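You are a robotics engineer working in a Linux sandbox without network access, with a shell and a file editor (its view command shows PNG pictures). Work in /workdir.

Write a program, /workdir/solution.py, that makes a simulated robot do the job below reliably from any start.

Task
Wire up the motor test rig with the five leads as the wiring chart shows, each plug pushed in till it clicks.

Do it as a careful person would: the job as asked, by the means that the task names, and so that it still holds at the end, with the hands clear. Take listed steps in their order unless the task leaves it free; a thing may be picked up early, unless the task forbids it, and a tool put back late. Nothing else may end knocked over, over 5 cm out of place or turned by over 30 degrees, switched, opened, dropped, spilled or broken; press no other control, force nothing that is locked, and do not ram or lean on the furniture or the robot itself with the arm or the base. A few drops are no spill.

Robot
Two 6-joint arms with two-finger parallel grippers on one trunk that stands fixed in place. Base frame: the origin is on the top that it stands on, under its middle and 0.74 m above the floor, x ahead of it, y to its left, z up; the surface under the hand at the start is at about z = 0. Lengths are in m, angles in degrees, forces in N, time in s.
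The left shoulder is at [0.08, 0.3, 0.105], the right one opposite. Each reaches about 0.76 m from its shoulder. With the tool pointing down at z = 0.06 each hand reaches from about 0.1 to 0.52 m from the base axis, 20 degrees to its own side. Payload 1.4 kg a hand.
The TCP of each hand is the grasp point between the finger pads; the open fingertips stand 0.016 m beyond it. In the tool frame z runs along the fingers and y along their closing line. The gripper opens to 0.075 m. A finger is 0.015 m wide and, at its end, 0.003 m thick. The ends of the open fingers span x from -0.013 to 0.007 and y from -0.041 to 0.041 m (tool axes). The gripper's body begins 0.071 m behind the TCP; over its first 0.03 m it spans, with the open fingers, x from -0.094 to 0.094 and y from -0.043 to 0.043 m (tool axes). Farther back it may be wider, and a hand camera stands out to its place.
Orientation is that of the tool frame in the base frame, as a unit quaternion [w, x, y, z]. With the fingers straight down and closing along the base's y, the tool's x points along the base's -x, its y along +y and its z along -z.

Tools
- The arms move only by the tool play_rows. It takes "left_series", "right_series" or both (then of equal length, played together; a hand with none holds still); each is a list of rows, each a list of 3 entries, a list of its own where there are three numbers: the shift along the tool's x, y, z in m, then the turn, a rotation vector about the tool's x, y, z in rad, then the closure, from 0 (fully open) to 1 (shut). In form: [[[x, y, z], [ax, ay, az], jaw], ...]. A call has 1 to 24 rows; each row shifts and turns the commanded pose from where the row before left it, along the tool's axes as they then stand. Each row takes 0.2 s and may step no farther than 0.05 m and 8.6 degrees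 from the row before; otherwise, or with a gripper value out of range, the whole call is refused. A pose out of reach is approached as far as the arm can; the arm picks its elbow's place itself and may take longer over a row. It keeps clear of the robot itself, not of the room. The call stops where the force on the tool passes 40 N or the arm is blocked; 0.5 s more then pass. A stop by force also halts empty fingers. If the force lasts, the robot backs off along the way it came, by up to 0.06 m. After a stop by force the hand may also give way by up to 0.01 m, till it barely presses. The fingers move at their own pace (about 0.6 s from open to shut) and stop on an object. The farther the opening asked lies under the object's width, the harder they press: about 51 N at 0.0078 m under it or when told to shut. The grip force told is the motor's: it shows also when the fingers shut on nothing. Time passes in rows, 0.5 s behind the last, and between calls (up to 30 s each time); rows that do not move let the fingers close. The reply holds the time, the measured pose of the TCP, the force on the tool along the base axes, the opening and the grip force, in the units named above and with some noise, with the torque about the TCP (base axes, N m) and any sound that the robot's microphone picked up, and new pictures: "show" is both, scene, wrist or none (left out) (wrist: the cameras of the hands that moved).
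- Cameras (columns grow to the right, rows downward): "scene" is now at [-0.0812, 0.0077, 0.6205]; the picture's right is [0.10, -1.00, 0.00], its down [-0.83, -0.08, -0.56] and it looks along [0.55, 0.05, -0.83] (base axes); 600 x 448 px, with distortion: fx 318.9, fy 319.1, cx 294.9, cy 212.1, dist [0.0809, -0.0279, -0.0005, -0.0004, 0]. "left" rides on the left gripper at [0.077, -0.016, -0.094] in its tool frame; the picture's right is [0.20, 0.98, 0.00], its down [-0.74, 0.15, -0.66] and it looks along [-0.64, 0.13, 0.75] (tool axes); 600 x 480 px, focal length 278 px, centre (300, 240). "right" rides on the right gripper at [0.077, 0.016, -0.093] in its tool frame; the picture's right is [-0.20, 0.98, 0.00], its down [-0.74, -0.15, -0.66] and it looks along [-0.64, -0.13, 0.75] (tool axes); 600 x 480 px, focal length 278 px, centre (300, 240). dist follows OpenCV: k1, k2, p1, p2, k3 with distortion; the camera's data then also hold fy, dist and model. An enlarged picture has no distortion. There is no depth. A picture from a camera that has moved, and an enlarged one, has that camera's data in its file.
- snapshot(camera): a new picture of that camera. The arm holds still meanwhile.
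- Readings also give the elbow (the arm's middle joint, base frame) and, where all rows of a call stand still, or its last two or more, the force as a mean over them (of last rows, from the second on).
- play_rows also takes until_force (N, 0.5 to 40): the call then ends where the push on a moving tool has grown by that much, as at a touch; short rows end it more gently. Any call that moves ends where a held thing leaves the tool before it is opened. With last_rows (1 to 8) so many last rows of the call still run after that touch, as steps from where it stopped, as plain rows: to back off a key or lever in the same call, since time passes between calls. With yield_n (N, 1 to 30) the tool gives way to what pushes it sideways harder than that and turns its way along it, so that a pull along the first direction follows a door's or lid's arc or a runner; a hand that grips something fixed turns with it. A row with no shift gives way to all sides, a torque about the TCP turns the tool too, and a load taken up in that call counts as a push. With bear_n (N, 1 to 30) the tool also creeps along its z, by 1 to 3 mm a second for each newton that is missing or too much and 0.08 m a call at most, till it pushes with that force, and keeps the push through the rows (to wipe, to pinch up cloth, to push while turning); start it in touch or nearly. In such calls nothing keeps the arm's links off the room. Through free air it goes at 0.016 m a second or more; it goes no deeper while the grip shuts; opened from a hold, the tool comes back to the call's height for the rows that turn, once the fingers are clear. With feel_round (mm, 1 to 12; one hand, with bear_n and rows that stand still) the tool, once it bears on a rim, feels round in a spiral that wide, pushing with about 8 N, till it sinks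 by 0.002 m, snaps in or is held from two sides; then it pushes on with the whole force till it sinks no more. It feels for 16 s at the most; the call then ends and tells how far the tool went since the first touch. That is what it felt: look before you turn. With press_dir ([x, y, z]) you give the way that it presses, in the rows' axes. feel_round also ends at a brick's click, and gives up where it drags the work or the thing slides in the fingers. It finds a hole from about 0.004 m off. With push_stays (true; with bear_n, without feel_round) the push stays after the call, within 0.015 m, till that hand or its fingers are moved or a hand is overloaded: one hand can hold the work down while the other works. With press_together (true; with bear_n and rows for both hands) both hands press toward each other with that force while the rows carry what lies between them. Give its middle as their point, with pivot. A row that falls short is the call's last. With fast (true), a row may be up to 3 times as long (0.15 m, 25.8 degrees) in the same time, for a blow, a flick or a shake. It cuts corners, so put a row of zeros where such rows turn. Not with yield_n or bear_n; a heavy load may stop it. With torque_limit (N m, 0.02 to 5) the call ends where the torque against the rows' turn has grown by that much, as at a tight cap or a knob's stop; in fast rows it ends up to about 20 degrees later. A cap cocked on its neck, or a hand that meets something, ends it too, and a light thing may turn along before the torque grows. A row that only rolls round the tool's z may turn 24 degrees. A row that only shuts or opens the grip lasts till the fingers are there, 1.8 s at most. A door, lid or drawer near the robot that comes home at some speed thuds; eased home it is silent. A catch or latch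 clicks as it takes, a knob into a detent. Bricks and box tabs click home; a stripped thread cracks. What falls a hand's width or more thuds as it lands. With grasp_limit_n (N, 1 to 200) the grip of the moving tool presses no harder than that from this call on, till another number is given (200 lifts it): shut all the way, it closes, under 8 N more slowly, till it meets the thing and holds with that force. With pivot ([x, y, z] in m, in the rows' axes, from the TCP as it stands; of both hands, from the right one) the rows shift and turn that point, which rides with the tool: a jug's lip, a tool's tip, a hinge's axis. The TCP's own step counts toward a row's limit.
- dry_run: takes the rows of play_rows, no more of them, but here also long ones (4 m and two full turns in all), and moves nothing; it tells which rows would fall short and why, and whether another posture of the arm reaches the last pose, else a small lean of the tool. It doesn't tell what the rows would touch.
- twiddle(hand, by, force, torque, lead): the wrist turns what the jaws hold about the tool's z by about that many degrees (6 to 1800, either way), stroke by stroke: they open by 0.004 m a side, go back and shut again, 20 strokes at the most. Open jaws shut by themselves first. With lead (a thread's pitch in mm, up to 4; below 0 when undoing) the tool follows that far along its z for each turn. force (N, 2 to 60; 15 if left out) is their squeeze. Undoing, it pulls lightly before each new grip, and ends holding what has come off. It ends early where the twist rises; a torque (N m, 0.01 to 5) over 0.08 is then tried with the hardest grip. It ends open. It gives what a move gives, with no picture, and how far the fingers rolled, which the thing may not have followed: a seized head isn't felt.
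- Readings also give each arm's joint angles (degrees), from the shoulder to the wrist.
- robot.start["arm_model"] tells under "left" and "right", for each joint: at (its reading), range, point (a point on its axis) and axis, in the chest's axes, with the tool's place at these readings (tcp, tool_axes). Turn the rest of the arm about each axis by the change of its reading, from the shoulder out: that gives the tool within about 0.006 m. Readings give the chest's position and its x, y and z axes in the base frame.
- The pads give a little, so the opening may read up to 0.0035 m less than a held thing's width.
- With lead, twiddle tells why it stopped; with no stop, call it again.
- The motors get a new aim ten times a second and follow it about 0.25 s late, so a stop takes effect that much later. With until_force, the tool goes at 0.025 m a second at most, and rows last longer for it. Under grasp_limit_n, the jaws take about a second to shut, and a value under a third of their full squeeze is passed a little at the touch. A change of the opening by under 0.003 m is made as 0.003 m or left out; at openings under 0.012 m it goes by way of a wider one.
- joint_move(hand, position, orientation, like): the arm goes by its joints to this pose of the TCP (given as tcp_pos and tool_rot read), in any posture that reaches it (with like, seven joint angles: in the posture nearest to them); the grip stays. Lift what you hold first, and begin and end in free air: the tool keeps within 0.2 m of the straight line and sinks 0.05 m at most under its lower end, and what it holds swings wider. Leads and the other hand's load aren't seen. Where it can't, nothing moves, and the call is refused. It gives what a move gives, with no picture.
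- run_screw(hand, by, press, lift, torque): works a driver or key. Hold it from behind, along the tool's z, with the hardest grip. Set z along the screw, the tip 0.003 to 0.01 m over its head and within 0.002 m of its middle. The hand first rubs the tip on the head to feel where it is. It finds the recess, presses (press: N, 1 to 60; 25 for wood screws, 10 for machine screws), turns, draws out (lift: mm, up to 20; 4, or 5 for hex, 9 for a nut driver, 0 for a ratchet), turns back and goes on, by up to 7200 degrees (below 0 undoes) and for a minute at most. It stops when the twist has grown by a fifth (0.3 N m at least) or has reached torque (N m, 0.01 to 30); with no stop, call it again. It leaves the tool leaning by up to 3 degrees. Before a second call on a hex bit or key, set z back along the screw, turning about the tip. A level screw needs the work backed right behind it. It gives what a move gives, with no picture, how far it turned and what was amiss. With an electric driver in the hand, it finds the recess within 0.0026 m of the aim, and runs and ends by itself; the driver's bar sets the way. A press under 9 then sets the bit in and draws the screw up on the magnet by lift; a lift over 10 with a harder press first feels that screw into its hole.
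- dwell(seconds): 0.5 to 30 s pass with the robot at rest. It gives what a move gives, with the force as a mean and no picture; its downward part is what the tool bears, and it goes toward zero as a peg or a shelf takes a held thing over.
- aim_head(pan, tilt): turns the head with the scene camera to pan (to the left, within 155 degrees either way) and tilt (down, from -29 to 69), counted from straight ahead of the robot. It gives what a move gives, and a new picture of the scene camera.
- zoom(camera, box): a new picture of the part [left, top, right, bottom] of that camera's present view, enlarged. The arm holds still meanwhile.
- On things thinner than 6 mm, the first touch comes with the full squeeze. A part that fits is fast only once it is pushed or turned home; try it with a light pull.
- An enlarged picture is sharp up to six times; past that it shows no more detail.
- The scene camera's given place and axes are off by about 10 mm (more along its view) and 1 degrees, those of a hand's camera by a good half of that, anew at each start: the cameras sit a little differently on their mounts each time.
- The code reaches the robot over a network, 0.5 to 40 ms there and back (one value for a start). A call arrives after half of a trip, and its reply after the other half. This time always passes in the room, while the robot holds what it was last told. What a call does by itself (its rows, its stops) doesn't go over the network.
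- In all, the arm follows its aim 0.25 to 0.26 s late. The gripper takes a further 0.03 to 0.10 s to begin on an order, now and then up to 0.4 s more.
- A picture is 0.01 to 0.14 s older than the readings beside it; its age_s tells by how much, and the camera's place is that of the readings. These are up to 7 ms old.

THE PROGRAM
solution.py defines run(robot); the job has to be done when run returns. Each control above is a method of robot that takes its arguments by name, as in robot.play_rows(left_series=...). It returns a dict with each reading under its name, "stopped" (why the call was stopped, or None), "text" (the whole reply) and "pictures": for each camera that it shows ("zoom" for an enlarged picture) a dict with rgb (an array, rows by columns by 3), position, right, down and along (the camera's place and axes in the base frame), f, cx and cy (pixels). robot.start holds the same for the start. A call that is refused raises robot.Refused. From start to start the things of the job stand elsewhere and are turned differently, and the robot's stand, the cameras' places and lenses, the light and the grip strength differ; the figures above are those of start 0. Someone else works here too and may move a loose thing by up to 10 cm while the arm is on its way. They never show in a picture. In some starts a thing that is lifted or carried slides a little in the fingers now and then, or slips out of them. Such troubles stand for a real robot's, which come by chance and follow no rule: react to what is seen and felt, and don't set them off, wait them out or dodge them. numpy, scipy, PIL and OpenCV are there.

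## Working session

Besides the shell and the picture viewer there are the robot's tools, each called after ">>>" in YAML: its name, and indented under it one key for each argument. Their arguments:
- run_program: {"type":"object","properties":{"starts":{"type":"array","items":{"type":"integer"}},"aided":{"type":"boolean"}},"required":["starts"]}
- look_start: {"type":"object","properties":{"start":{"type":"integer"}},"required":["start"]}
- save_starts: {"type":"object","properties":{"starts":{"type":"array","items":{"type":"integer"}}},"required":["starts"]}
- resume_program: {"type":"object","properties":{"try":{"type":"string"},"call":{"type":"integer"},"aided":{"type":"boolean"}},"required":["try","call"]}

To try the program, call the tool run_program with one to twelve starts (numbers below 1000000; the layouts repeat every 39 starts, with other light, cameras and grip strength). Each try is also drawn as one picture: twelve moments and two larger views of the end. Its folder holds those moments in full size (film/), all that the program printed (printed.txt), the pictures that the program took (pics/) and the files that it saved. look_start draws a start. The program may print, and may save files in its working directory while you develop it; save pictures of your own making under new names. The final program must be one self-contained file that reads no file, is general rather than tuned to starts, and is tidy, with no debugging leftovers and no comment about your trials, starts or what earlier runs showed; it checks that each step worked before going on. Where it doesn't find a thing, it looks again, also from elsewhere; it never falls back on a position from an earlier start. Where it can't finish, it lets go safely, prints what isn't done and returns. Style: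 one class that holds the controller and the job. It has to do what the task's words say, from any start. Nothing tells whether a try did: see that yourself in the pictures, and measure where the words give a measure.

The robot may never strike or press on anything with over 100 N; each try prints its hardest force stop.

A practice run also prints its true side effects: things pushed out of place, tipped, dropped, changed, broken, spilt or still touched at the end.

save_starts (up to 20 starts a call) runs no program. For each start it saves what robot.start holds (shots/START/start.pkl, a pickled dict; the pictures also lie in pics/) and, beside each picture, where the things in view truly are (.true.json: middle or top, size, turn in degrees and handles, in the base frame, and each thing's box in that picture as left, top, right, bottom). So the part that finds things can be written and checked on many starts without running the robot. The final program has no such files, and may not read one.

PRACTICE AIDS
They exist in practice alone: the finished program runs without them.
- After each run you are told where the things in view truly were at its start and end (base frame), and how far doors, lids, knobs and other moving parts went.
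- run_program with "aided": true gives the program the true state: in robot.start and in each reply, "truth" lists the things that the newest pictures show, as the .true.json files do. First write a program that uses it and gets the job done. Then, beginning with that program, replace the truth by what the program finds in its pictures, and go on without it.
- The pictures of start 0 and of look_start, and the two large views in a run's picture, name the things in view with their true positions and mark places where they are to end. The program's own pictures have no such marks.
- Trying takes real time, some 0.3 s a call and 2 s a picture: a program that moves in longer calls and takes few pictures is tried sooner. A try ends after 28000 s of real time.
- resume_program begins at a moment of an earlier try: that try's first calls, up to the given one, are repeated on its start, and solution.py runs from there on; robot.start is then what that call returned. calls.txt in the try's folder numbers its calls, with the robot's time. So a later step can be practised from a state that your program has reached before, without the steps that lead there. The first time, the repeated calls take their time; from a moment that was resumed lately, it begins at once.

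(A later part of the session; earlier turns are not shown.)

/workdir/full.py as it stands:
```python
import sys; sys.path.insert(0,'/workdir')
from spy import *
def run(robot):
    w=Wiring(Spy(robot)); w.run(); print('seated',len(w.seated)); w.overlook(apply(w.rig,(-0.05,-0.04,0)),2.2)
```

View /workdir/m.png

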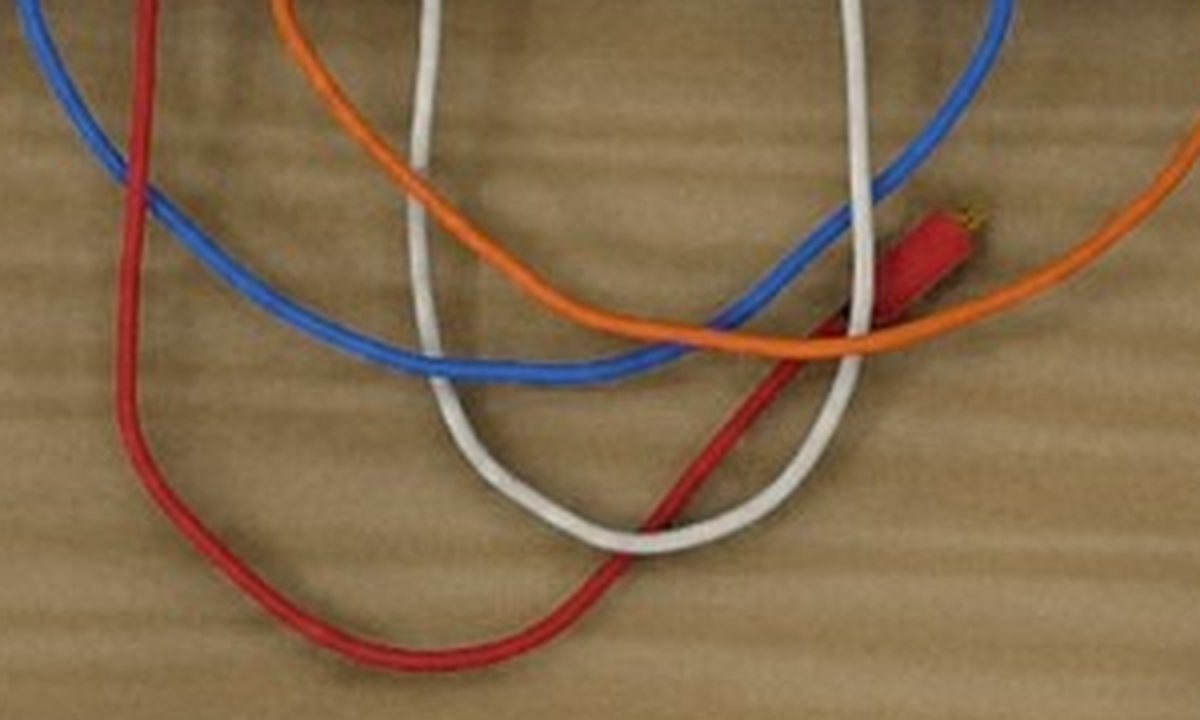

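```bash
cd /workdir && ls && wc -l part1.py part2.py spy.py full.py && cat part1.py
```

```text
__pycache__
arm.py
dev.py
draw.py
ex.py
full.py
geo.py
job.py
lay.py
m.png
mont.py
part1.py
part2.py
pics
plot.py
runs
sheet.py
shots
solution.py
spy.py
start0
t1.py
t2.py
t3.py
t4.py
t5.py
t6.py
t7.py
t8.py
t_arm.py
t_ba.py
t_box.py
t_col.py
t_fin.py
t_held.py
t_id.py
t_plug.py
t_rig.py
t_tip.py
tmp
vis.py
vis0.py
  664 part1.py
  449 part2.py
  107 spy.py
    4 full.py
 1224 total
"""Wires the motor test rig: finds each plug, takes it by its rear and pushes it straight into its socket."""
import itertools
from types import SimpleNamespace as Record

import cv2
import numpy as np
from scipy.spatial.transform import Rotation

MM = 0.001
DEG = np.pi / 180
AHEAD, LEFT, UP = np.eye(3)

# Rig frame: origin on the bench under the tester's socket B, x into the boxes, y to the left, z up.
# Each socket has its y, and the colour of the lead that the wiring chart gives it.
SOCKETS = {
    "supply OUTPUT": (164.2 * MM, "yellow"),
    "tester POWER": (61 * MM, "yellow"),
    "tester A": (28 * MM, "blue"),
    "tester B": (0 * MM, "red"),
    "tester C": (-28 * MM, "orange"),
    "tester SENSOR": (-61 * MM, "white"),
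    "motor SENSOR": (-152.9 * MM, "white"),
    "motor A": (-186.8 * MM, "blue"),
    "motor B": (-214.7 * MM, "red"),
    "motor C": (-242.7 * MM, "orange"),
}
ORDER = ("white", "blue", "orange", "red", "yellow")
SOCKET_Z, LABEL_Z = 35.8 * MM, 51.1 * MM
BOXES = np.array([[(0, 135, 0), (62, 194, 63)], [(0, -82, 0), (62, 82, 63)], [(0, -260, 0), (62, -130, 59)]]) * MM
MOTOR = np.array([[(10, -171, 59), (52, -162, 105)], [(13, -245, 59), (50, -143, 101)]]) * MM
FOOT, RIM_WIDTH, TEXEL = 0.6 * MM, 0.7 * MM, 0.25 * MM

# Plug frame: origin at the shoulder that meets the socket's face, x towards the nose, y across the wide side.
# Body and nose are (length, width, height); rim is the half size of the bright line round the plug's socket.
ROUND = Record(body=np.array([25.8, 12, 12]) * MM, nose=np.array([10, 5.4, 5.4]) * MM, rim=(3.55 * MM, 3.55 * MM))
POWER = Record(body=np.array([24, 18, 11]) * MM, nose=np.array([8, 13.5, 6]) * MM, rim=(7.8 * MM, 3.9 * MM))
SENSOR = Record(body=np.array([24, 15, 10]) * MM, nose=np.array([8, 9.8, 3.8]) * MM, rim=(5.95 * MM, 2.65 * MM))
PLUGS = {"yellow": POWER, "white": SENSOR, "blue": ROUND, "red": ROUND, "orange": ROUND}
# Each colour's hue and its spread in degrees, and the saturation that it has at least.
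HUES = {"yellow": (45, 8, 0.53), "orange": (16, 8, 0.46), "red": (-3, 8, 0.4), "blue": (-138, 15, 0.42),
        "brass": (40, 9, 0.56)}
WOOD = np.array([0.16, 0, -0.27])

# A finger is a fin whose front edge slopes forward, so a plug is held by its rear, with the hand leaning back.
HEEL = np.array([7, 0, 16]) * MM
TILT, OVERHANG = 30 * DEG, 24 * MM
FULL_OPENING = 75 * MM
# A finger's outline in the tool's frame, as x, thickness and z.
FINGER = np.array([(7, 22, -71), (7, 7.5, -8), (7, 3, 16), (-4.5, 3, 16), (-21, 6, -1), (-39, 11, -19), (-52, 15, -31),
                   (-62, 18, -38), (-73, 22, -43)]) * MM

# The six joints among the seven readings, their stiffness (N m / rad) and the lag that their friction causes.
JOINTS = [0, 1, 3, 4, 5, 6]
STIFFNESS = np.array([80.0, 80, 80, 15, 15, 15])
LAG = np.array([0.35, 1.15, 0.9, 0.8, 0.7, 0.65]) * DEG


class Setback(Exception):
    """A step did not work out; the job goes on from a fresh look."""


# Geometry

def pose(rot=np.eye(3), pos=(0, 0, 0)):
    out = np.eye(4)
    out[:3, :3], out[:3, 3] = rot, pos
    return out


def shift(pos):
    return pose(pos=pos)


def inverse(t):
    return pose(t[:3, :3].T, -t[:3, :3].T @ t[:3, 3])


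def apply(t, points):
    return np.asarray(points, float) @ t[:3, :3].T + t[:3, 3]


def turn(vector):
    return Rotation.from_rotvec(vector).as_matrix()


def turn_of(rot):
    return Rotation.from_matrix(rot).as_rotvec()


def unit(v):
    return v / np.maximum(np.linalg.norm(v, axis=-1, keepdims=True), 1e-12)


def ramp(x, low, high):
    return np.clip((x - low) / (high - low), 0, 1)


def nudged(start, pivot, delta):
    """A pose shifted and turned about a pivot, all given in its own axes."""
    rot = turn(delta[3:])
    return start @ pose(rot, pivot + delta[:3] - rot @ pivot)


def twist(start, end):
    return np.concatenate([end[:3, 3] - start[:3, 3], turn_of(end[:3, :3] @ start[:3, :3].T)])


def heading(t):
    return np.arctan2(t[1, 0], t[0, 0])


def levelled(t):
    return pose(turn(heading(t) * UP), t[:3, 3])


def hand_pose(pos, yaw=0.0, tilt=0.0):
    """Fingers down, then swung forward by tilt, in a hand that faces along yaw."""
    return pose(turn(yaw * UP) @ turn(-tilt * LEFT) @ np.diag([-1.0, 1, -1]), pos)


def grip_pose(colour, tilt=TILT, backward=False):
    """Where the tool has to be, in a plug's frame, to hold it."""
    heel = (-4 * MM if backward else -OVERHANG, 0, -PLUGS[colour].body[2] / 2)
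    return hand_pose(heel, np.pi * backward, tilt) @ shift(-HEEL)


def seat_of(socket):
    return shift((0, SOCKETS[socket][0], SOCKET_Z))


def plug_for(socket):
    return PLUGS[SOCKETS[socket][1]]


def nose_of(colour):
    return PLUGS[colour].nose[0] * AHEAD


def hand_points(opening):
    """Points over the outside of the fingers and of the gripper's body, in the tool's frame."""
    outline = np.vstack([np.linspace(a, b, 8) for a, b in zip(FINGER, FINGER[1:])])
    fingers = [outline * (1, side * outer, 1) + side * opening / 2 * LEFT for side in (-1, 1) for outer in (0, 1)]
    body = list(itertools.product(np.linspace(-94, 94, 17), np.linspace(-45, 45, 9), (-71, -101, -131)))
    return np.vstack([*fingers, np.array(body) * MM])


def clearance(points, boxes):
    """The least distance of points from boxes that are given by their lowest and highest corners."""
    apart = np.maximum(boxes[:, 0] - points[:, None], points[:, None] - boxes[:, 1])
    return (np.linalg.norm(np.maximum(apart, 0), axis=-1) + np.minimum(apart.max(-1), 0)).min()


# Arm kinematics

def make_chain(start, hand):
    model = start["arm_model"][hand]
    chest = pose(np.array(start["chest axes"]).T, start["chest position"])
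    tool = pose(Rotation.from_matrix(np.array(model["tool_axes"]).T).as_matrix(), model["tcp"])
    return Record(at=np.array(model["at"])[JOINTS] * DEG, limits=np.array(model["range"])[JOINTS] * DEG,
                  axes=unit(np.array(model["axis"])[JOINTS] @ chest[:3, :3].T),
                  points=apply(chest, np.array(model["point"])[JOINTS]), tool=chest @ tool)


def forward(chain, joints):
    """The tool's pose and Jacobian at these joint angles."""
    link, axes, points = np.eye(4), [], []
    for axis, point, rot in zip(chain.axes, chain.points, turn(chain.axes * (joints - chain.at)[:, None])):
        axes.append(link[:3, :3] @ axis)
        points.append(apply(link, point))
        link = link @ pose(rot, point - rot @ point)
    tool = link @ chain.tool
    return tool, np.vstack([np.cross(axes, tool[:3, 3] - np.array(points)).T, np.transpose(axes)])


def joints_for(chain, tool, joints):
    """Joint angles near the given ones that reach a pose, and by how much they miss it."""
    for _ in range(30):
        now, jacobian = forward(chain, joints)
        miss = twist(now, tool)
        if abs(miss).max() < 1e-6:
            break
        step = np.linalg.solve(jacobian.T @ jacobian + 1e-6 * np.eye(6), jacobian.T @ miss)
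        joints = joints + step * min(1, 0.4 / abs(step).max())
    return joints, np.linalg.norm(miss)


def slack(chain, tool):
    """How far (rad) the joints stay from their limits, and the elbow from being straight, at a pose."""
    joints, miss = joints_for(chain, tool, chain.at)
    room = np.minimum(joints - chain.limits[:, 0], chain.limits[:, 1] - joints)
    return min(room.min(), joints[2] - 20 * DEG) if miss < 1e-4 else -1.0


# Pictures

def find_white(bench):
    """The colour that grey would have in a camera's pictures, judged from a patch that mostly shows the bench."""
    level = np.log(cv2.blur(bench.astype(np.float32), (5, 5)).reshape(-1, 3) + 6)
    return np.exp(np.median(level - level[:, 1:2], 0) - WOOD + np.percentile(level[:, 0], 65))


def likeness(rgb, white, look):
    """How much (0 to 1) colours look like a lead's colour, like brass, like black rubber or like a finger."""
    red, green, blue = np.moveaxis((np.maximum(rgb, 0) + 4) / white, -1, 0)
    level = np.maximum(np.maximum(red, green), blue)
    chroma = (red - (green + blue) / 2 + 0.866j * (green - blue)) / level
    if look == "white":
        return ramp(abs(chroma), 0.24, 0.13) * ramp(level, 0.42, 0.58)
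    if look == "grey":
        return ramp(abs(chroma), 0.24, 0.13)
    if look == "rubber":
        return ramp(abs(chroma), 0.34, 0.2) * ramp(level, 0.62, 0.45)
    if look == "finger":
        return ramp(abs(chroma), 0.27, 0.16) * ramp(level, 0.9, 0.65)
    hue, spread, saturation = HUES[look]
    off = abs(np.angle(chroma * np.exp(-1j * hue * DEG), deg=True))
    return ramp(off, 1.7 * spread, spread) * ramp(abs(chroma), saturation - 0.14, saturation) * ramp(level, 0.1, 0.18)


def make_view(picture, white, correction=np.eye(4)):
    axes = Rotation.from_matrix(np.array([picture["right"], picture["down"], picture["along"]]).T).as_matrix()
    rgb = picture["rgb"].astype(np.float32)
    camera = pose(axes, picture["position"]) @ correction
    return Record(rgb=rgb, soft=cv2.GaussianBlur(rgb, (0, 0), 0.7), pale=rgb.min(2), white=white,
                  f=picture["f"], centre=np.array([picture["cx"], picture["cy"]]) - 0.5,
                  camera=camera, to_camera=inverse(camera))


def project(view, points):
    return points[..., :2] / np.maximum(points[..., 2:], 0.01) * view.f + view.centre


def pixels(view, frame, points):
    """Where points, given in a frame, show in a view."""
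    return project(view, apply(view.to_camera @ frame, points))


def in_picture(view, uv, margin=0.0):
    height, width = view.rgb.shape[:2]
    return (uv >= margin).all(-1) & (uv <= np.array([width, height]) - 1 - margin).all(-1)


def sample(image, uv):
    uv = np.clip(uv, -2000, 4000).astype(np.float32)
    return cv2.remap(image, uv[..., 0], uv[..., 1], cv2.INTER_LINEAR, borderMode=cv2.BORDER_REPLICATE)


def best_peak(response, offsets):
    """Place (between samples) and height of each row's highest response."""
    rows = np.arange(len(response))
    k = np.clip(response.argmax(1), 1, response.shape[1] - 2)
    a, b, c = response[rows, k - 1], response[rows, k], response[rows, k + 1]
    between = np.clip(0.5 * (a - c) / np.minimum(a - 2 * b + c, -1e-6), -1, 1)
    return offsets[k] + between * (offsets[1] - offsets[0]), np.where((b >= a) & (b >= c), b, 0.0)


def point_marks(view, points, found, weight, owner):
    """Marks that tie model points to pixels in both directions."""
    return Record(view=view, points=np.repeat(points, 2, 0), normals=np.tile(np.eye(2), (len(points), 1)),
                  found=np.repeat(found, 2, 0), weight=np.repeat(weight, 2), owner=np.repeat(owner, 2))


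def solve_pose(marks, start, pivot, sigma, delta, tolerance):
    """Robust least squares for a small change of a pose, held back by a prior."""
    for _ in range(4):
        normal = np.diag(1 / sigma ** 2)
        rhs = -delta / sigma ** 2
        now = nudged(start, pivot, delta)
        for m in marks:
            seen = m.view.to_camera @ now
            cam = apply(seen, m.points)
            m.miss = ((m.found - project(m.view, cam)) * m.normals).sum(1)
            depth = cam[:, 2:]
            grad = np.hstack([m.normals, -(m.normals * cam[:, :2] / depth).sum(1, keepdims=True)])
            grad = grad * m.view.f / depth @ seen[:3, :3]
            jacobian = np.hstack([grad @ turn(delta[3:]).T, np.cross(m.points - pivot, grad)])
            weight = m.weight / (1 + (m.miss / tolerance) ** 2) ** 2
            normal += jacobian.T @ (jacobian * weight[:, None])
            rhs += jacobian.T @ (weight * m.miss)
        delta = delta + np.linalg.solve(normal, rhs)
    return delta


# Finding the rig

def on_face(y, z):
    y, z = np.broadcast_arrays(y, z)
    return np.stack([0 * y, y, z], -1)


def face_patch(view, rig, y, z, half, step=TEXEL):
    """The boxes' front plane round (y, z) as seen square-on, and whether each texel is in the picture."""
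    ys, zs = (np.arange(-round(h / step), round(h / step) + 1) * step for h in half)
    uv = pixels(view, rig, on_face(y + ys, z + zs[:, None]))
    return sample(view.pale, uv), in_picture(view, uv, 2)


def learn_labels(views, rig):
    """Cuts the lettering over each socket out of the views; a word is kept whole and in three parts."""
    labels = []
    for socket, (y, _) in SOCKETS.items():
        view = min(views, key=lambda v: np.linalg.norm(pixels(v, rig, on_face(y, LABEL_Z)) - (300, 224)))
        if plug_for(socket) is ROUND:
            cuts = [(y, (5.5 * MM, 5.5 * MM), True, True)]
        else:
            cuts = [(y, (13.5 * MM, 4.5 * MM), True, False)]
            cuts += [(y + k * 7.5 * MM, (4.5 * MM, 4 * MM), False, True) for k in (-1, 0, 1)]
        for at, half, coarse, fine in cuts:
            patch = cv2.GaussianBlur(face_patch(view, rig, at, LABEL_Z, half)[0], (0, 0), 0.8)
            labels.append(Record(socket=socket, y=at, half=np.array(half), patch=patch, coarse=coarse, fine=fine))
    return labels


def match_label(view, rig, label, search):
    """How well a label matches at each offset within the search range."""
    patch, inside = face_patch(view, rig, label.y, LABEL_Z, label.half + search)
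    if not inside.any():
        return None
    patch = cv2.GaussianBlur(patch, (0, 0), 1.5)
    size = label.patch.shape[::-1]
    spread = cv2.blur(patch ** 2, size) - cv2.blur(patch, size) ** 2
    valid = (cv2.blur(inside.astype(np.float32), size) > 0.99) & (spread > 25)
    a, b = size[1] // 2, size[0] // 2
    return cv2.matchTemplate(patch, label.patch, cv2.TM_CCOEFF_NORMED) * valid[a:-a, b:-b]


def peaks_of(score, least, size=21):
    rows, columns = np.nonzero((score > least) & (score == cv2.dilate(score, np.ones((size, size)))))
    return sorted(zip(score[rows, columns], rows, columns), reverse=True)


def landmark_candidates(view, rig, labels, rims, reach):
    """Spots on the front plane that look like a rim or a label: (model place, seen place, score), as y + iz."""
    found = []
    for label in labels:
        score = match_label(view, rig, label, reach) if label.coarse else None
        for value, row, column in peaks_of(score, 0.55)[:3] if score is not None else ():
            at = complex(label.y, LABEL_Z)
            found.append((at, at + complex(column - len(score) // 2, row - len(score) // 2) * TEXEL, value))
    step, middle = 0.4 * MM, complex(-0.035, SOCKET_Z)
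    flat, inside = face_patch(view, rig, middle.real, middle.imag, (0.225 + reach, reach + 6 * MM), step)
    flat = cv2.GaussianBlur(flat, (0, 0), 0.7)
    valid = inside & (cv2.blur(flat ** 2, (21, 15)) - cv2.blur(flat, (21, 15)) ** 2 > 9)
    for plug in (ROUND, POWER, SENSOR):
< truncated lines 394-447 >
...on_face(label.y + dy, LABEL_Z + dz))
            rows.append((on_face(label.y, LABEL_Z), found, 2 + 14 * ramp(score.max(), 0.75, 0.92), label.socket))
    return point_marks(view, *(np.array(column) for column in zip(*rows))) if rows else None


def rim_outline(plug):
    """Points along a socket's bright rim in the (y, z) plane, and the tangents there."""
    a, b = plug.rim
    if plug is ROUND:
        angle = np.arange(20) * np.pi / 10
        ring = np.stack([np.cos(angle), np.sin(angle)], 1)
        return a * ring, ring[:, ::-1] * [-1, 1]
    long = [(y, side * b) for side in (-1, 1) for y in np.linspace(-a + 1.5 * MM, a - 1.5 * MM, 6)]
    short = [(side * a, z) for side in (-1, 1) for z in np.linspace(-b + 1.5 * MM, b - 1.5 * MM, 4)]
    return np.array(long + short), np.array([(1.0, 0.0)] * len(long) + [(0.0, 1.0)] * len(short))


def edge_marks(view, rig, rims, search):
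    """Measures the open sockets' rims and the boxes' lower edges near where they are expected."""
    points, tangents, owner = [], [], []
    for socket in rims:
        outline, tangent = rim_outline(plug_for(socket))
        points.append(on_face(*(outline + [SOCKETS[socket][0], SOCKET_Z]).T))
        tangents.append(on_face(*tangent.T))
        owner += [socket] * len(outline)
    for low, high in BOXES[:, :, 1]:
        ys = np.arange(low + 5 * MM, high - 5 * MM, 4 * MM)
        points.append(on_face(ys, FOOT) + FOOT * AHEAD)
        tangents.append(np.tile(LEFT, (len(ys), 1)))
        owner += ["foot"] * len(ys)
    points, tangents, owner = np.vstack(points), np.vstack(tangents), np.array(owner)
    cam = apply(view.to_camera @ rig, points)
    uv = project(view, cam)
    keep = in_picture(view, uv, 5) & (cam[:, 2] > 0.04)
    if keep.sum() < 8:
        return None
    points, tangents, owner, cam, uv = (a[keep] for a in (points, tangents, owner, cam, uv))
    normals = unit(pixels(view, rig, points + MM * tangents) - uv)[:, ::-1] * [-1, 1]
    below = pixels(view, rig, points - MM * UP) - uv
    normals *= np.where((normals * below).sum(1) < 0, -1, 1)[:, None]
    scale = view.f / np.median(cam[:, 2])
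    width = max(1.5, 0.9 * RIM_WIDTH * scale)
    offsets = np.linspace(-1, 1, 25) * max(search * scale, 1.5)
    line = uv[:, None] + offsets[:, None] * normals[:, None]
    pale = cv2.GaussianBlur(view.pale, (0, 0), 0.4 * width)
    red = cv2.GaussianBlur(np.log(view.rgb[..., 0] + 20), (0, 0), 0.8)
    middle, before, after = (sample(pale, line + k * width * normals[:, None]) for k in (0, -1, 1))
    ridge = np.where(middle > np.maximum(before, after), (middle - 0.5 * (before + after)) / (middle + 15), 0)
    step = sample(red, line + normals[:, None]) - sample(red, line - normals[:, None])
    foot = owner == "foot"
    offset, strength = best_peak(np.where(foot[:, None], step, ridge), offsets)
    good = strength > np.where(foot, 0.12, 0.08)
    for socket in rims:
        good[owner == socket] &= good[owner == socket].sum() >= 11
    return Record(view=view, points=points, normals=normals, found=uv + offset[:, None] * normals,
                  weight=good * np.where(foot, 0.5, 3.0), owner=owner)


def refine_rig(views, start, labels, rims, pivot, sigma, delta):
    """The rig's pose from the edges and labels near a guess, with the rims and labels that confirm it."""
    for search, tolerance in ((3 * MM, 6), (1.5 * MM, 2), (1.2 * MM, 1), (0.8 * MM, 0.8)):
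        rig = nudged(start, pivot, delta)
        edges = [m for m in (edge_marks(view, rig, rims, search) for view in views) if m]
        words = [m for m in (label_marks(view, rig, labels, search) for view in views) if m]
        delta = solve_pose(edges + words, start, pivot, sigma, delta, tolerance)
    good_rims = {s for m in edges for s in rims if ((m.owner == s) & (m.weight > 0) & (abs(m.miss) < 0.9)).sum() >= 12}
    good_labels = {str(s) for m in words for s in m.owner[::2][abs(m.miss).reshape(-1, 2).max(1) < 1.5]}
    support = sum((m.weight * (abs(m.miss) < 1)).sum() for m in edges + words)
    return Record(pose=nudged(start, pivot, delta), rims=good_rims, labels=good_labels, support=support,
                  edges=edges, words=words)


def fit_rig(views, start, labels, rims, pivot, sigma, reach):
    """The better of two fits: from the expected pose, and from the landmarks found within reach of it."""
    delta = np.zeros(6)
    marks = [m for m in (match_landmarks(view, start, labels, rims, reach) for view in views) if m]
    for tolerance in (300, 10, 3):
        delta = solve_pose(marks, start, pivot, sigma, delta, tolerance)
    return max((refine_rig(views, start, labels, rims, pivot, sigma, guess) for guess in (delta, np.zeros(6))),
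               key=lambda fit: fit.support)


# Finding plugs

def lathe(*rings):
    angle = np.arange(32) * np.pi / 16
    return np.vstack([np.stack([x + 0 * angle, r * np.cos(angle), r * np.sin(angle)], 1) for x, r in rings])


def block(back, front, width, height, radius=0.0):
    signs = np.array(list(itertools.product((-1, 1), repeat=3)))
    ways = unit(np.array(list(itertools.product((0, 1), repeat=3))[1:], float))
    corner = np.array([front - back, width, height]) / 2 - radius + radius * ways
    return (signs[:, None] * corner).reshape(-1, 3) + [(front + back) / 2, 0, 0]


def plug_parts(colour):
    """Convex parts of a plug, from the cord to the nose, each with the look of its surface."""
    (length, width, height), nose = PLUGS[colour].body, PLUGS[colour].nose - 0.7 * MM * AHEAD
    end, root = (-length - 7.1 * MM, 3.22 * MM) if PLUGS[colour] is ROUND else (-length - 9.2 * MM, 3.41 * MM)
    parts = [(lathe((end - 12 * MM, 2.6 * MM), (end, 2.1 * MM)), "cord"),
             (lathe((end, 2.4 * MM), (-length, root)), "rubber")]
    if PLUGS[colour] is ROUND:
        radius, pin, chamfer = width / 2, nose[1] / 2, 1.5 * MM
        return parts + [(lathe((-length, radius - chamfer), (chamfer - length, radius)), "bevel"),
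                        (lathe((chamfer - length, radius), (0, radius)), colour),
                        (lathe((0, pin), (nose[0] - MM, pin), (nose[0], pin - MM)), "brass")]
    ribs = [block(x - 0.45 * MM, x + 0.45 * MM, width + 0.26 * MM, height + 0.26 * MM)
            for x in np.array([2.45, 5.45, 8.45]) * MM - length]
    return parts + [(p, colour) for p in (block(-length, 0, width, height, 1.1 * MM), *ribs, block(0, *nose))]


def hull_of(view, frame, vertices):
    uv = pixels(view, frame, vertices)
    order = cv2.convexHull(uv.astype(np.float32), returnPoints=False)[:, 0]
    order = order[np.linalg.norm(np.roll(uv[order], -1, 0) - uv[order], axis=1) > 1e-3]
    edges = np.roll(uv[order], -1, 0) - uv[order]
    normals = unit(edges[:, ::-1] * [1, -1])
    normals *= np.sign(((uv[order] - uv.mean(0)) * normals).sum())
    return Record(vertices=vertices[order], uv=uv[order], normals=normals, lengths=np.linalg.norm(edges, axis=1))


def outside(hull, uv):
    """Distance in pixels by which points lie outside a convex outline (below 0: inside)."""
    return (uv @ hull.normals.T - (hull.uv * hull.normals).sum(1)).max(-1)


def behind_fingers(view, points):
    """Which points (base frame) the fingers hide from the hand's camera, or all but hide."""
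    eye, points = (apply(inverse(view.tool), p) for p in (view.camera[:3, 3], points))
    hidden = ((abs(points[:, 1]) > view.opening / 2 - 0.2 * MM) & (points[:, 0] < HEEL[0] + MM)
              & (points[:, 2] < HEEL[2] + MM) & (points[:, 0] - points[:, 2] > -22 * MM))
    for x in (HEEL[0], 0.0):
        at = eye + (points - eye) * np.minimum((x + 0.5 * MM - eye[0]) / (points[:, :1] - eye[0]), 1)
        beside = abs(at[:, 1]) - view.opening / 2
        thick = 4 * MM + 0.25 * (HEEL[2] - at[:, 2])
        hidden |= (at[:, 0] < HEEL[0] + MM) & (at[:, 2] < HEEL[2] + MM) & (beside > -0.8 * MM) & (beside < thick)
    return hidden


def edge_gate(inner, outer, white, look, colour):
    """How well the colours on both sides of an edge suit the outline of a plug's part."""
    if look == "rubber":
        dark, light = ((side / white).max(-1) + 0.03 for side in (inner, outer))
        return ramp(light / dark, 1.1, 1.5) * ramp(dark, 0.65, 0.48)
    own, other = (likeness(side, white, colour if look == "bevel" else look) for side in (inner, outer))
    gate = np.maximum(ramp(own - other, 0.1, 0.5), ramp(own, 0.3, 0.7) * (0.5 if look == "bevel" else 0.15))
    if look == "white":
        gate = np.maximum(gate, 0.6 * ramp(likeness(inner, white, "grey") - likeness(outer, white, "grey"), 0.2, 0.6))
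    return gate


def plug_marks(view, plug, colour, search):
    """Measures a plug's visible outline near where it is expected."""
    parts = plug_parts(colour)
    hulls = [hull_of(view, plug, vertices) for vertices, _ in parts]
    from_behind = (inverse(plug) @ view.camera)[0, 3] < -14 * MM
    scale = view.f / max((view.to_camera @ plug)[2, 3], 0.03)
    spacing, gap = max(1.5, 0.7 * MM * scale), max(1.5, 0.35 * MM * scale)
    offsets = np.linspace(-1, 1, 25) * max(search * scale, 1.5)
    out = []
    for i, (hull, (_, look)) in enumerate(zip(hulls, parts)):
        if look == "cord":
            continue
        run = np.concatenate([[0], np.cumsum(hull.lengths)])
        at = np.arange(0.5 * spacing, run[-1], spacing)
        k = np.searchsorted(run, at, side="right") - 1
        share = ((at - run[k]) / hull.lengths[k])[:, None]
        points = hull.vertices[k] * (1 - share) + np.roll(hull.vertices, -1, 0)[k] * share
        uv, normals = pixels(view, plug, points), hull.normals[k]
        keep = in_picture(view, uv, 4)
        for j, (other, (_, other_look)) in enumerate(zip(hulls, parts)):
            if j != i and (other_look == look or (j < i) == from_behind):
                keep &= outside(other, uv + 0.5 * gap * normals) > (0 if other_look == look else 0.6 * gap)
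        if hasattr(view, "tool"):
            keep &= ~behind_fingers(view, apply(plug, points))
        if not keep.any():
            continue
        points, uv, normals = points[keep], uv[keep], normals[keep]
        line = uv[:, None] + offsets[:, None] * normals[:, None]
        aside = normals[:, None]
        change = np.linalg.norm(sample(view.soft, line + aside) - sample(view.soft, line - aside), axis=-1)
        gate = edge_gate(*(sample(view.soft, line + k * gap * aside) for k in (-1, 1)), view.white, look, colour)
        offset, strength = best_peak(change * gate * (1 - 0.3 * (offsets / offsets[-1]) ** 2), offsets)
        weight = (strength > 2.5) * (0.5 if look == "brass" else 1.0)
        out.append((points, normals, uv + offset[:, None] * normals, weight))
    if not out:
        return None
    points, normals, found, weight = (np.concatenate(column) for column in zip(*out))
    return Record(view=view, points=points, normals=normals, found=found, weight=weight, scale=scale)


def fit_plug(view, start, colour, sigma, searches):
    """Refines a plug's pose, and tells what share of its outline is confirmed."""
    pivot, delta = -14 * MM * AHEAD, np.zeros(6)
    sigma = np.array(sigma) * [MM, MM, MM, 1e-4 if PLUGS[colour] is ROUND else DEG, DEG, DEG]
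    for search in np.array(searches) * MM:
        marks = plug_marks(view, nudged(start, pivot, delta), colour, search)
        if marks is None or len(marks.points) < 20:
            return Record(pose=start, agree=0.0, marks=None)
        delta = solve_pose([marks], start, pivot, sigma, delta, max(0.8, 0.4 * search * marks.scale))
    fits = (marks.weight > 0) & (abs(marks.miss) < max(1.0, 0.25 * MM * marks.scale))
    return Record(pose=nudged(start, pivot, delta), agree=fits.mean(), marks=marks)


def plug_probes(colour):
    """Points that show a lying plug's own colour, its dark boot, and the free bench around it."""
    (length, width, _), nose = PLUGS[colour].body, PLUGS[colour].nose
    xs = np.linspace(-length + 2.5 * MM, -1.5 * MM, 6)
    own = [(x, y * (width / 2 - 1.8 * MM)) for x in xs for y in (-1, 0, 1)]
    boot = [(-length - k * MM, 0) for k in (1.7, 3.8, 6)]
    around = [(x, y * (width / 2 + 4.5 * MM)) for x in xs for y in (-1, 1)]
    around += [(nose[0] + 7 * MM, y * 4 * MM) for y in (-1, 0, 1)]
    return (np.array(points) + [length / 2, 0] for points in (own, boot, around))


def spot_plugs(view, bench, colour, centre, half):
    """Plugs of one colour that lie within a window of the bench's frame: (score, pose), best first."""
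    length, _, height = PLUGS[colour].body
    xs, ys = (np.arange(c - h, c + h, MM) for c, h in zip(centre, half))
    x, y = np.meshgrid(xs, ys)
    cam = apply(view.to_camera @ bench, np.stack([x, y, 0 * x + height / 2], -1))
    uv = project(view, cam)
    seen = in_picture(view, uv) & (cam[..., 2] > 0.03)
    flat = sample(view.soft, uv)
    own, dark = (cv2.GaussianBlur((likeness(flat, view.white, look) * seen).astype(np.float32), (0, 0), 0.6)
                 for look in (colour, "rubber"))
    rows, columns = np.nonzero(cv2.blur(own, (9, 9))[::2, ::2] > 0.6)
    if not len(rows):
        return []
    places = np.stack([columns, rows], 1)[:: len(rows) // 6000 + 1] * 2.0
    yaws = np.arange(36) * 10 * DEG
    scores = np.zeros((len(yaws), len(places)))
    for k, yaw in enumerate(yaws):
        body, boot, around = (places[:, None] + p @ turn(yaw * UP)[:2, :2].T / MM for p in plug_probes(colour))
        scores[k] = (sample(own, body).mean(1) - sample(own, around).mean(1)
                     + 0.5 * (sample(dark, boot) - sample(own, boot)).mean(1))
    found = []
    while len(found) < 5 and scores.max() > 0.45:
        k, i = np.unravel_index(scores.argmax(), scores.shape)
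        middle = np.array([xs[0], ys[0], height / 2]) + np.append(places[i], 0) * MM
        rot = turn(yaws[k] * UP)
        found.append((scores[k, i], bench @ pose(rot, middle + rot[:, 0] * length / 2)))
        offset = (places - places[i]) * MM @ rot[:2, :2]
        scores[:, (abs(offset[:, 0]) < 0.8 * length) & (abs(offset[:, 1]) < 9 * MM)] = 0
    return found


def find_fingertips(views):
    """Pixels of the two fingers' ends, from views that share the hand's camera but not the background."""
    view, tips = views[0], []
    mask = np.min([likeness(v.soft, v.white, "finger") for v in views], 0) > 0.5
    _, regions = cv2.connectedComponents(cv2.morphologyEx(mask.astype(np.uint8), cv2.MORPH_OPEN, np.ones((3, 3))))
    for side in (-1, 1):
        heel = HEEL + side * (view.opening / 2 + 1.5 * MM) * LEFT
        tip, root = pixels(view, view.tool, [heel, heel + np.array([-4, side * 3, -35]) * MM])
        way = unit(tip - root)
        near = np.argwhere(regions > 0)[:, ::-1]
        near = near[(abs((near - tip) @ [way[1], -way[0]]) < 0.1 * view.f) & (abs((near - tip) @ way) < 0.14 * view.f)]
        if len(near) < 300:
            return None
        owners = regions[near[:, 1], near[:, 0]]
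        near = near[owners == np.bincount(owners).argmax()]
        height = near @ way
        tips.append(near[height > height.max() - 3].mean(0) + way)
    return np.array(tips)
```

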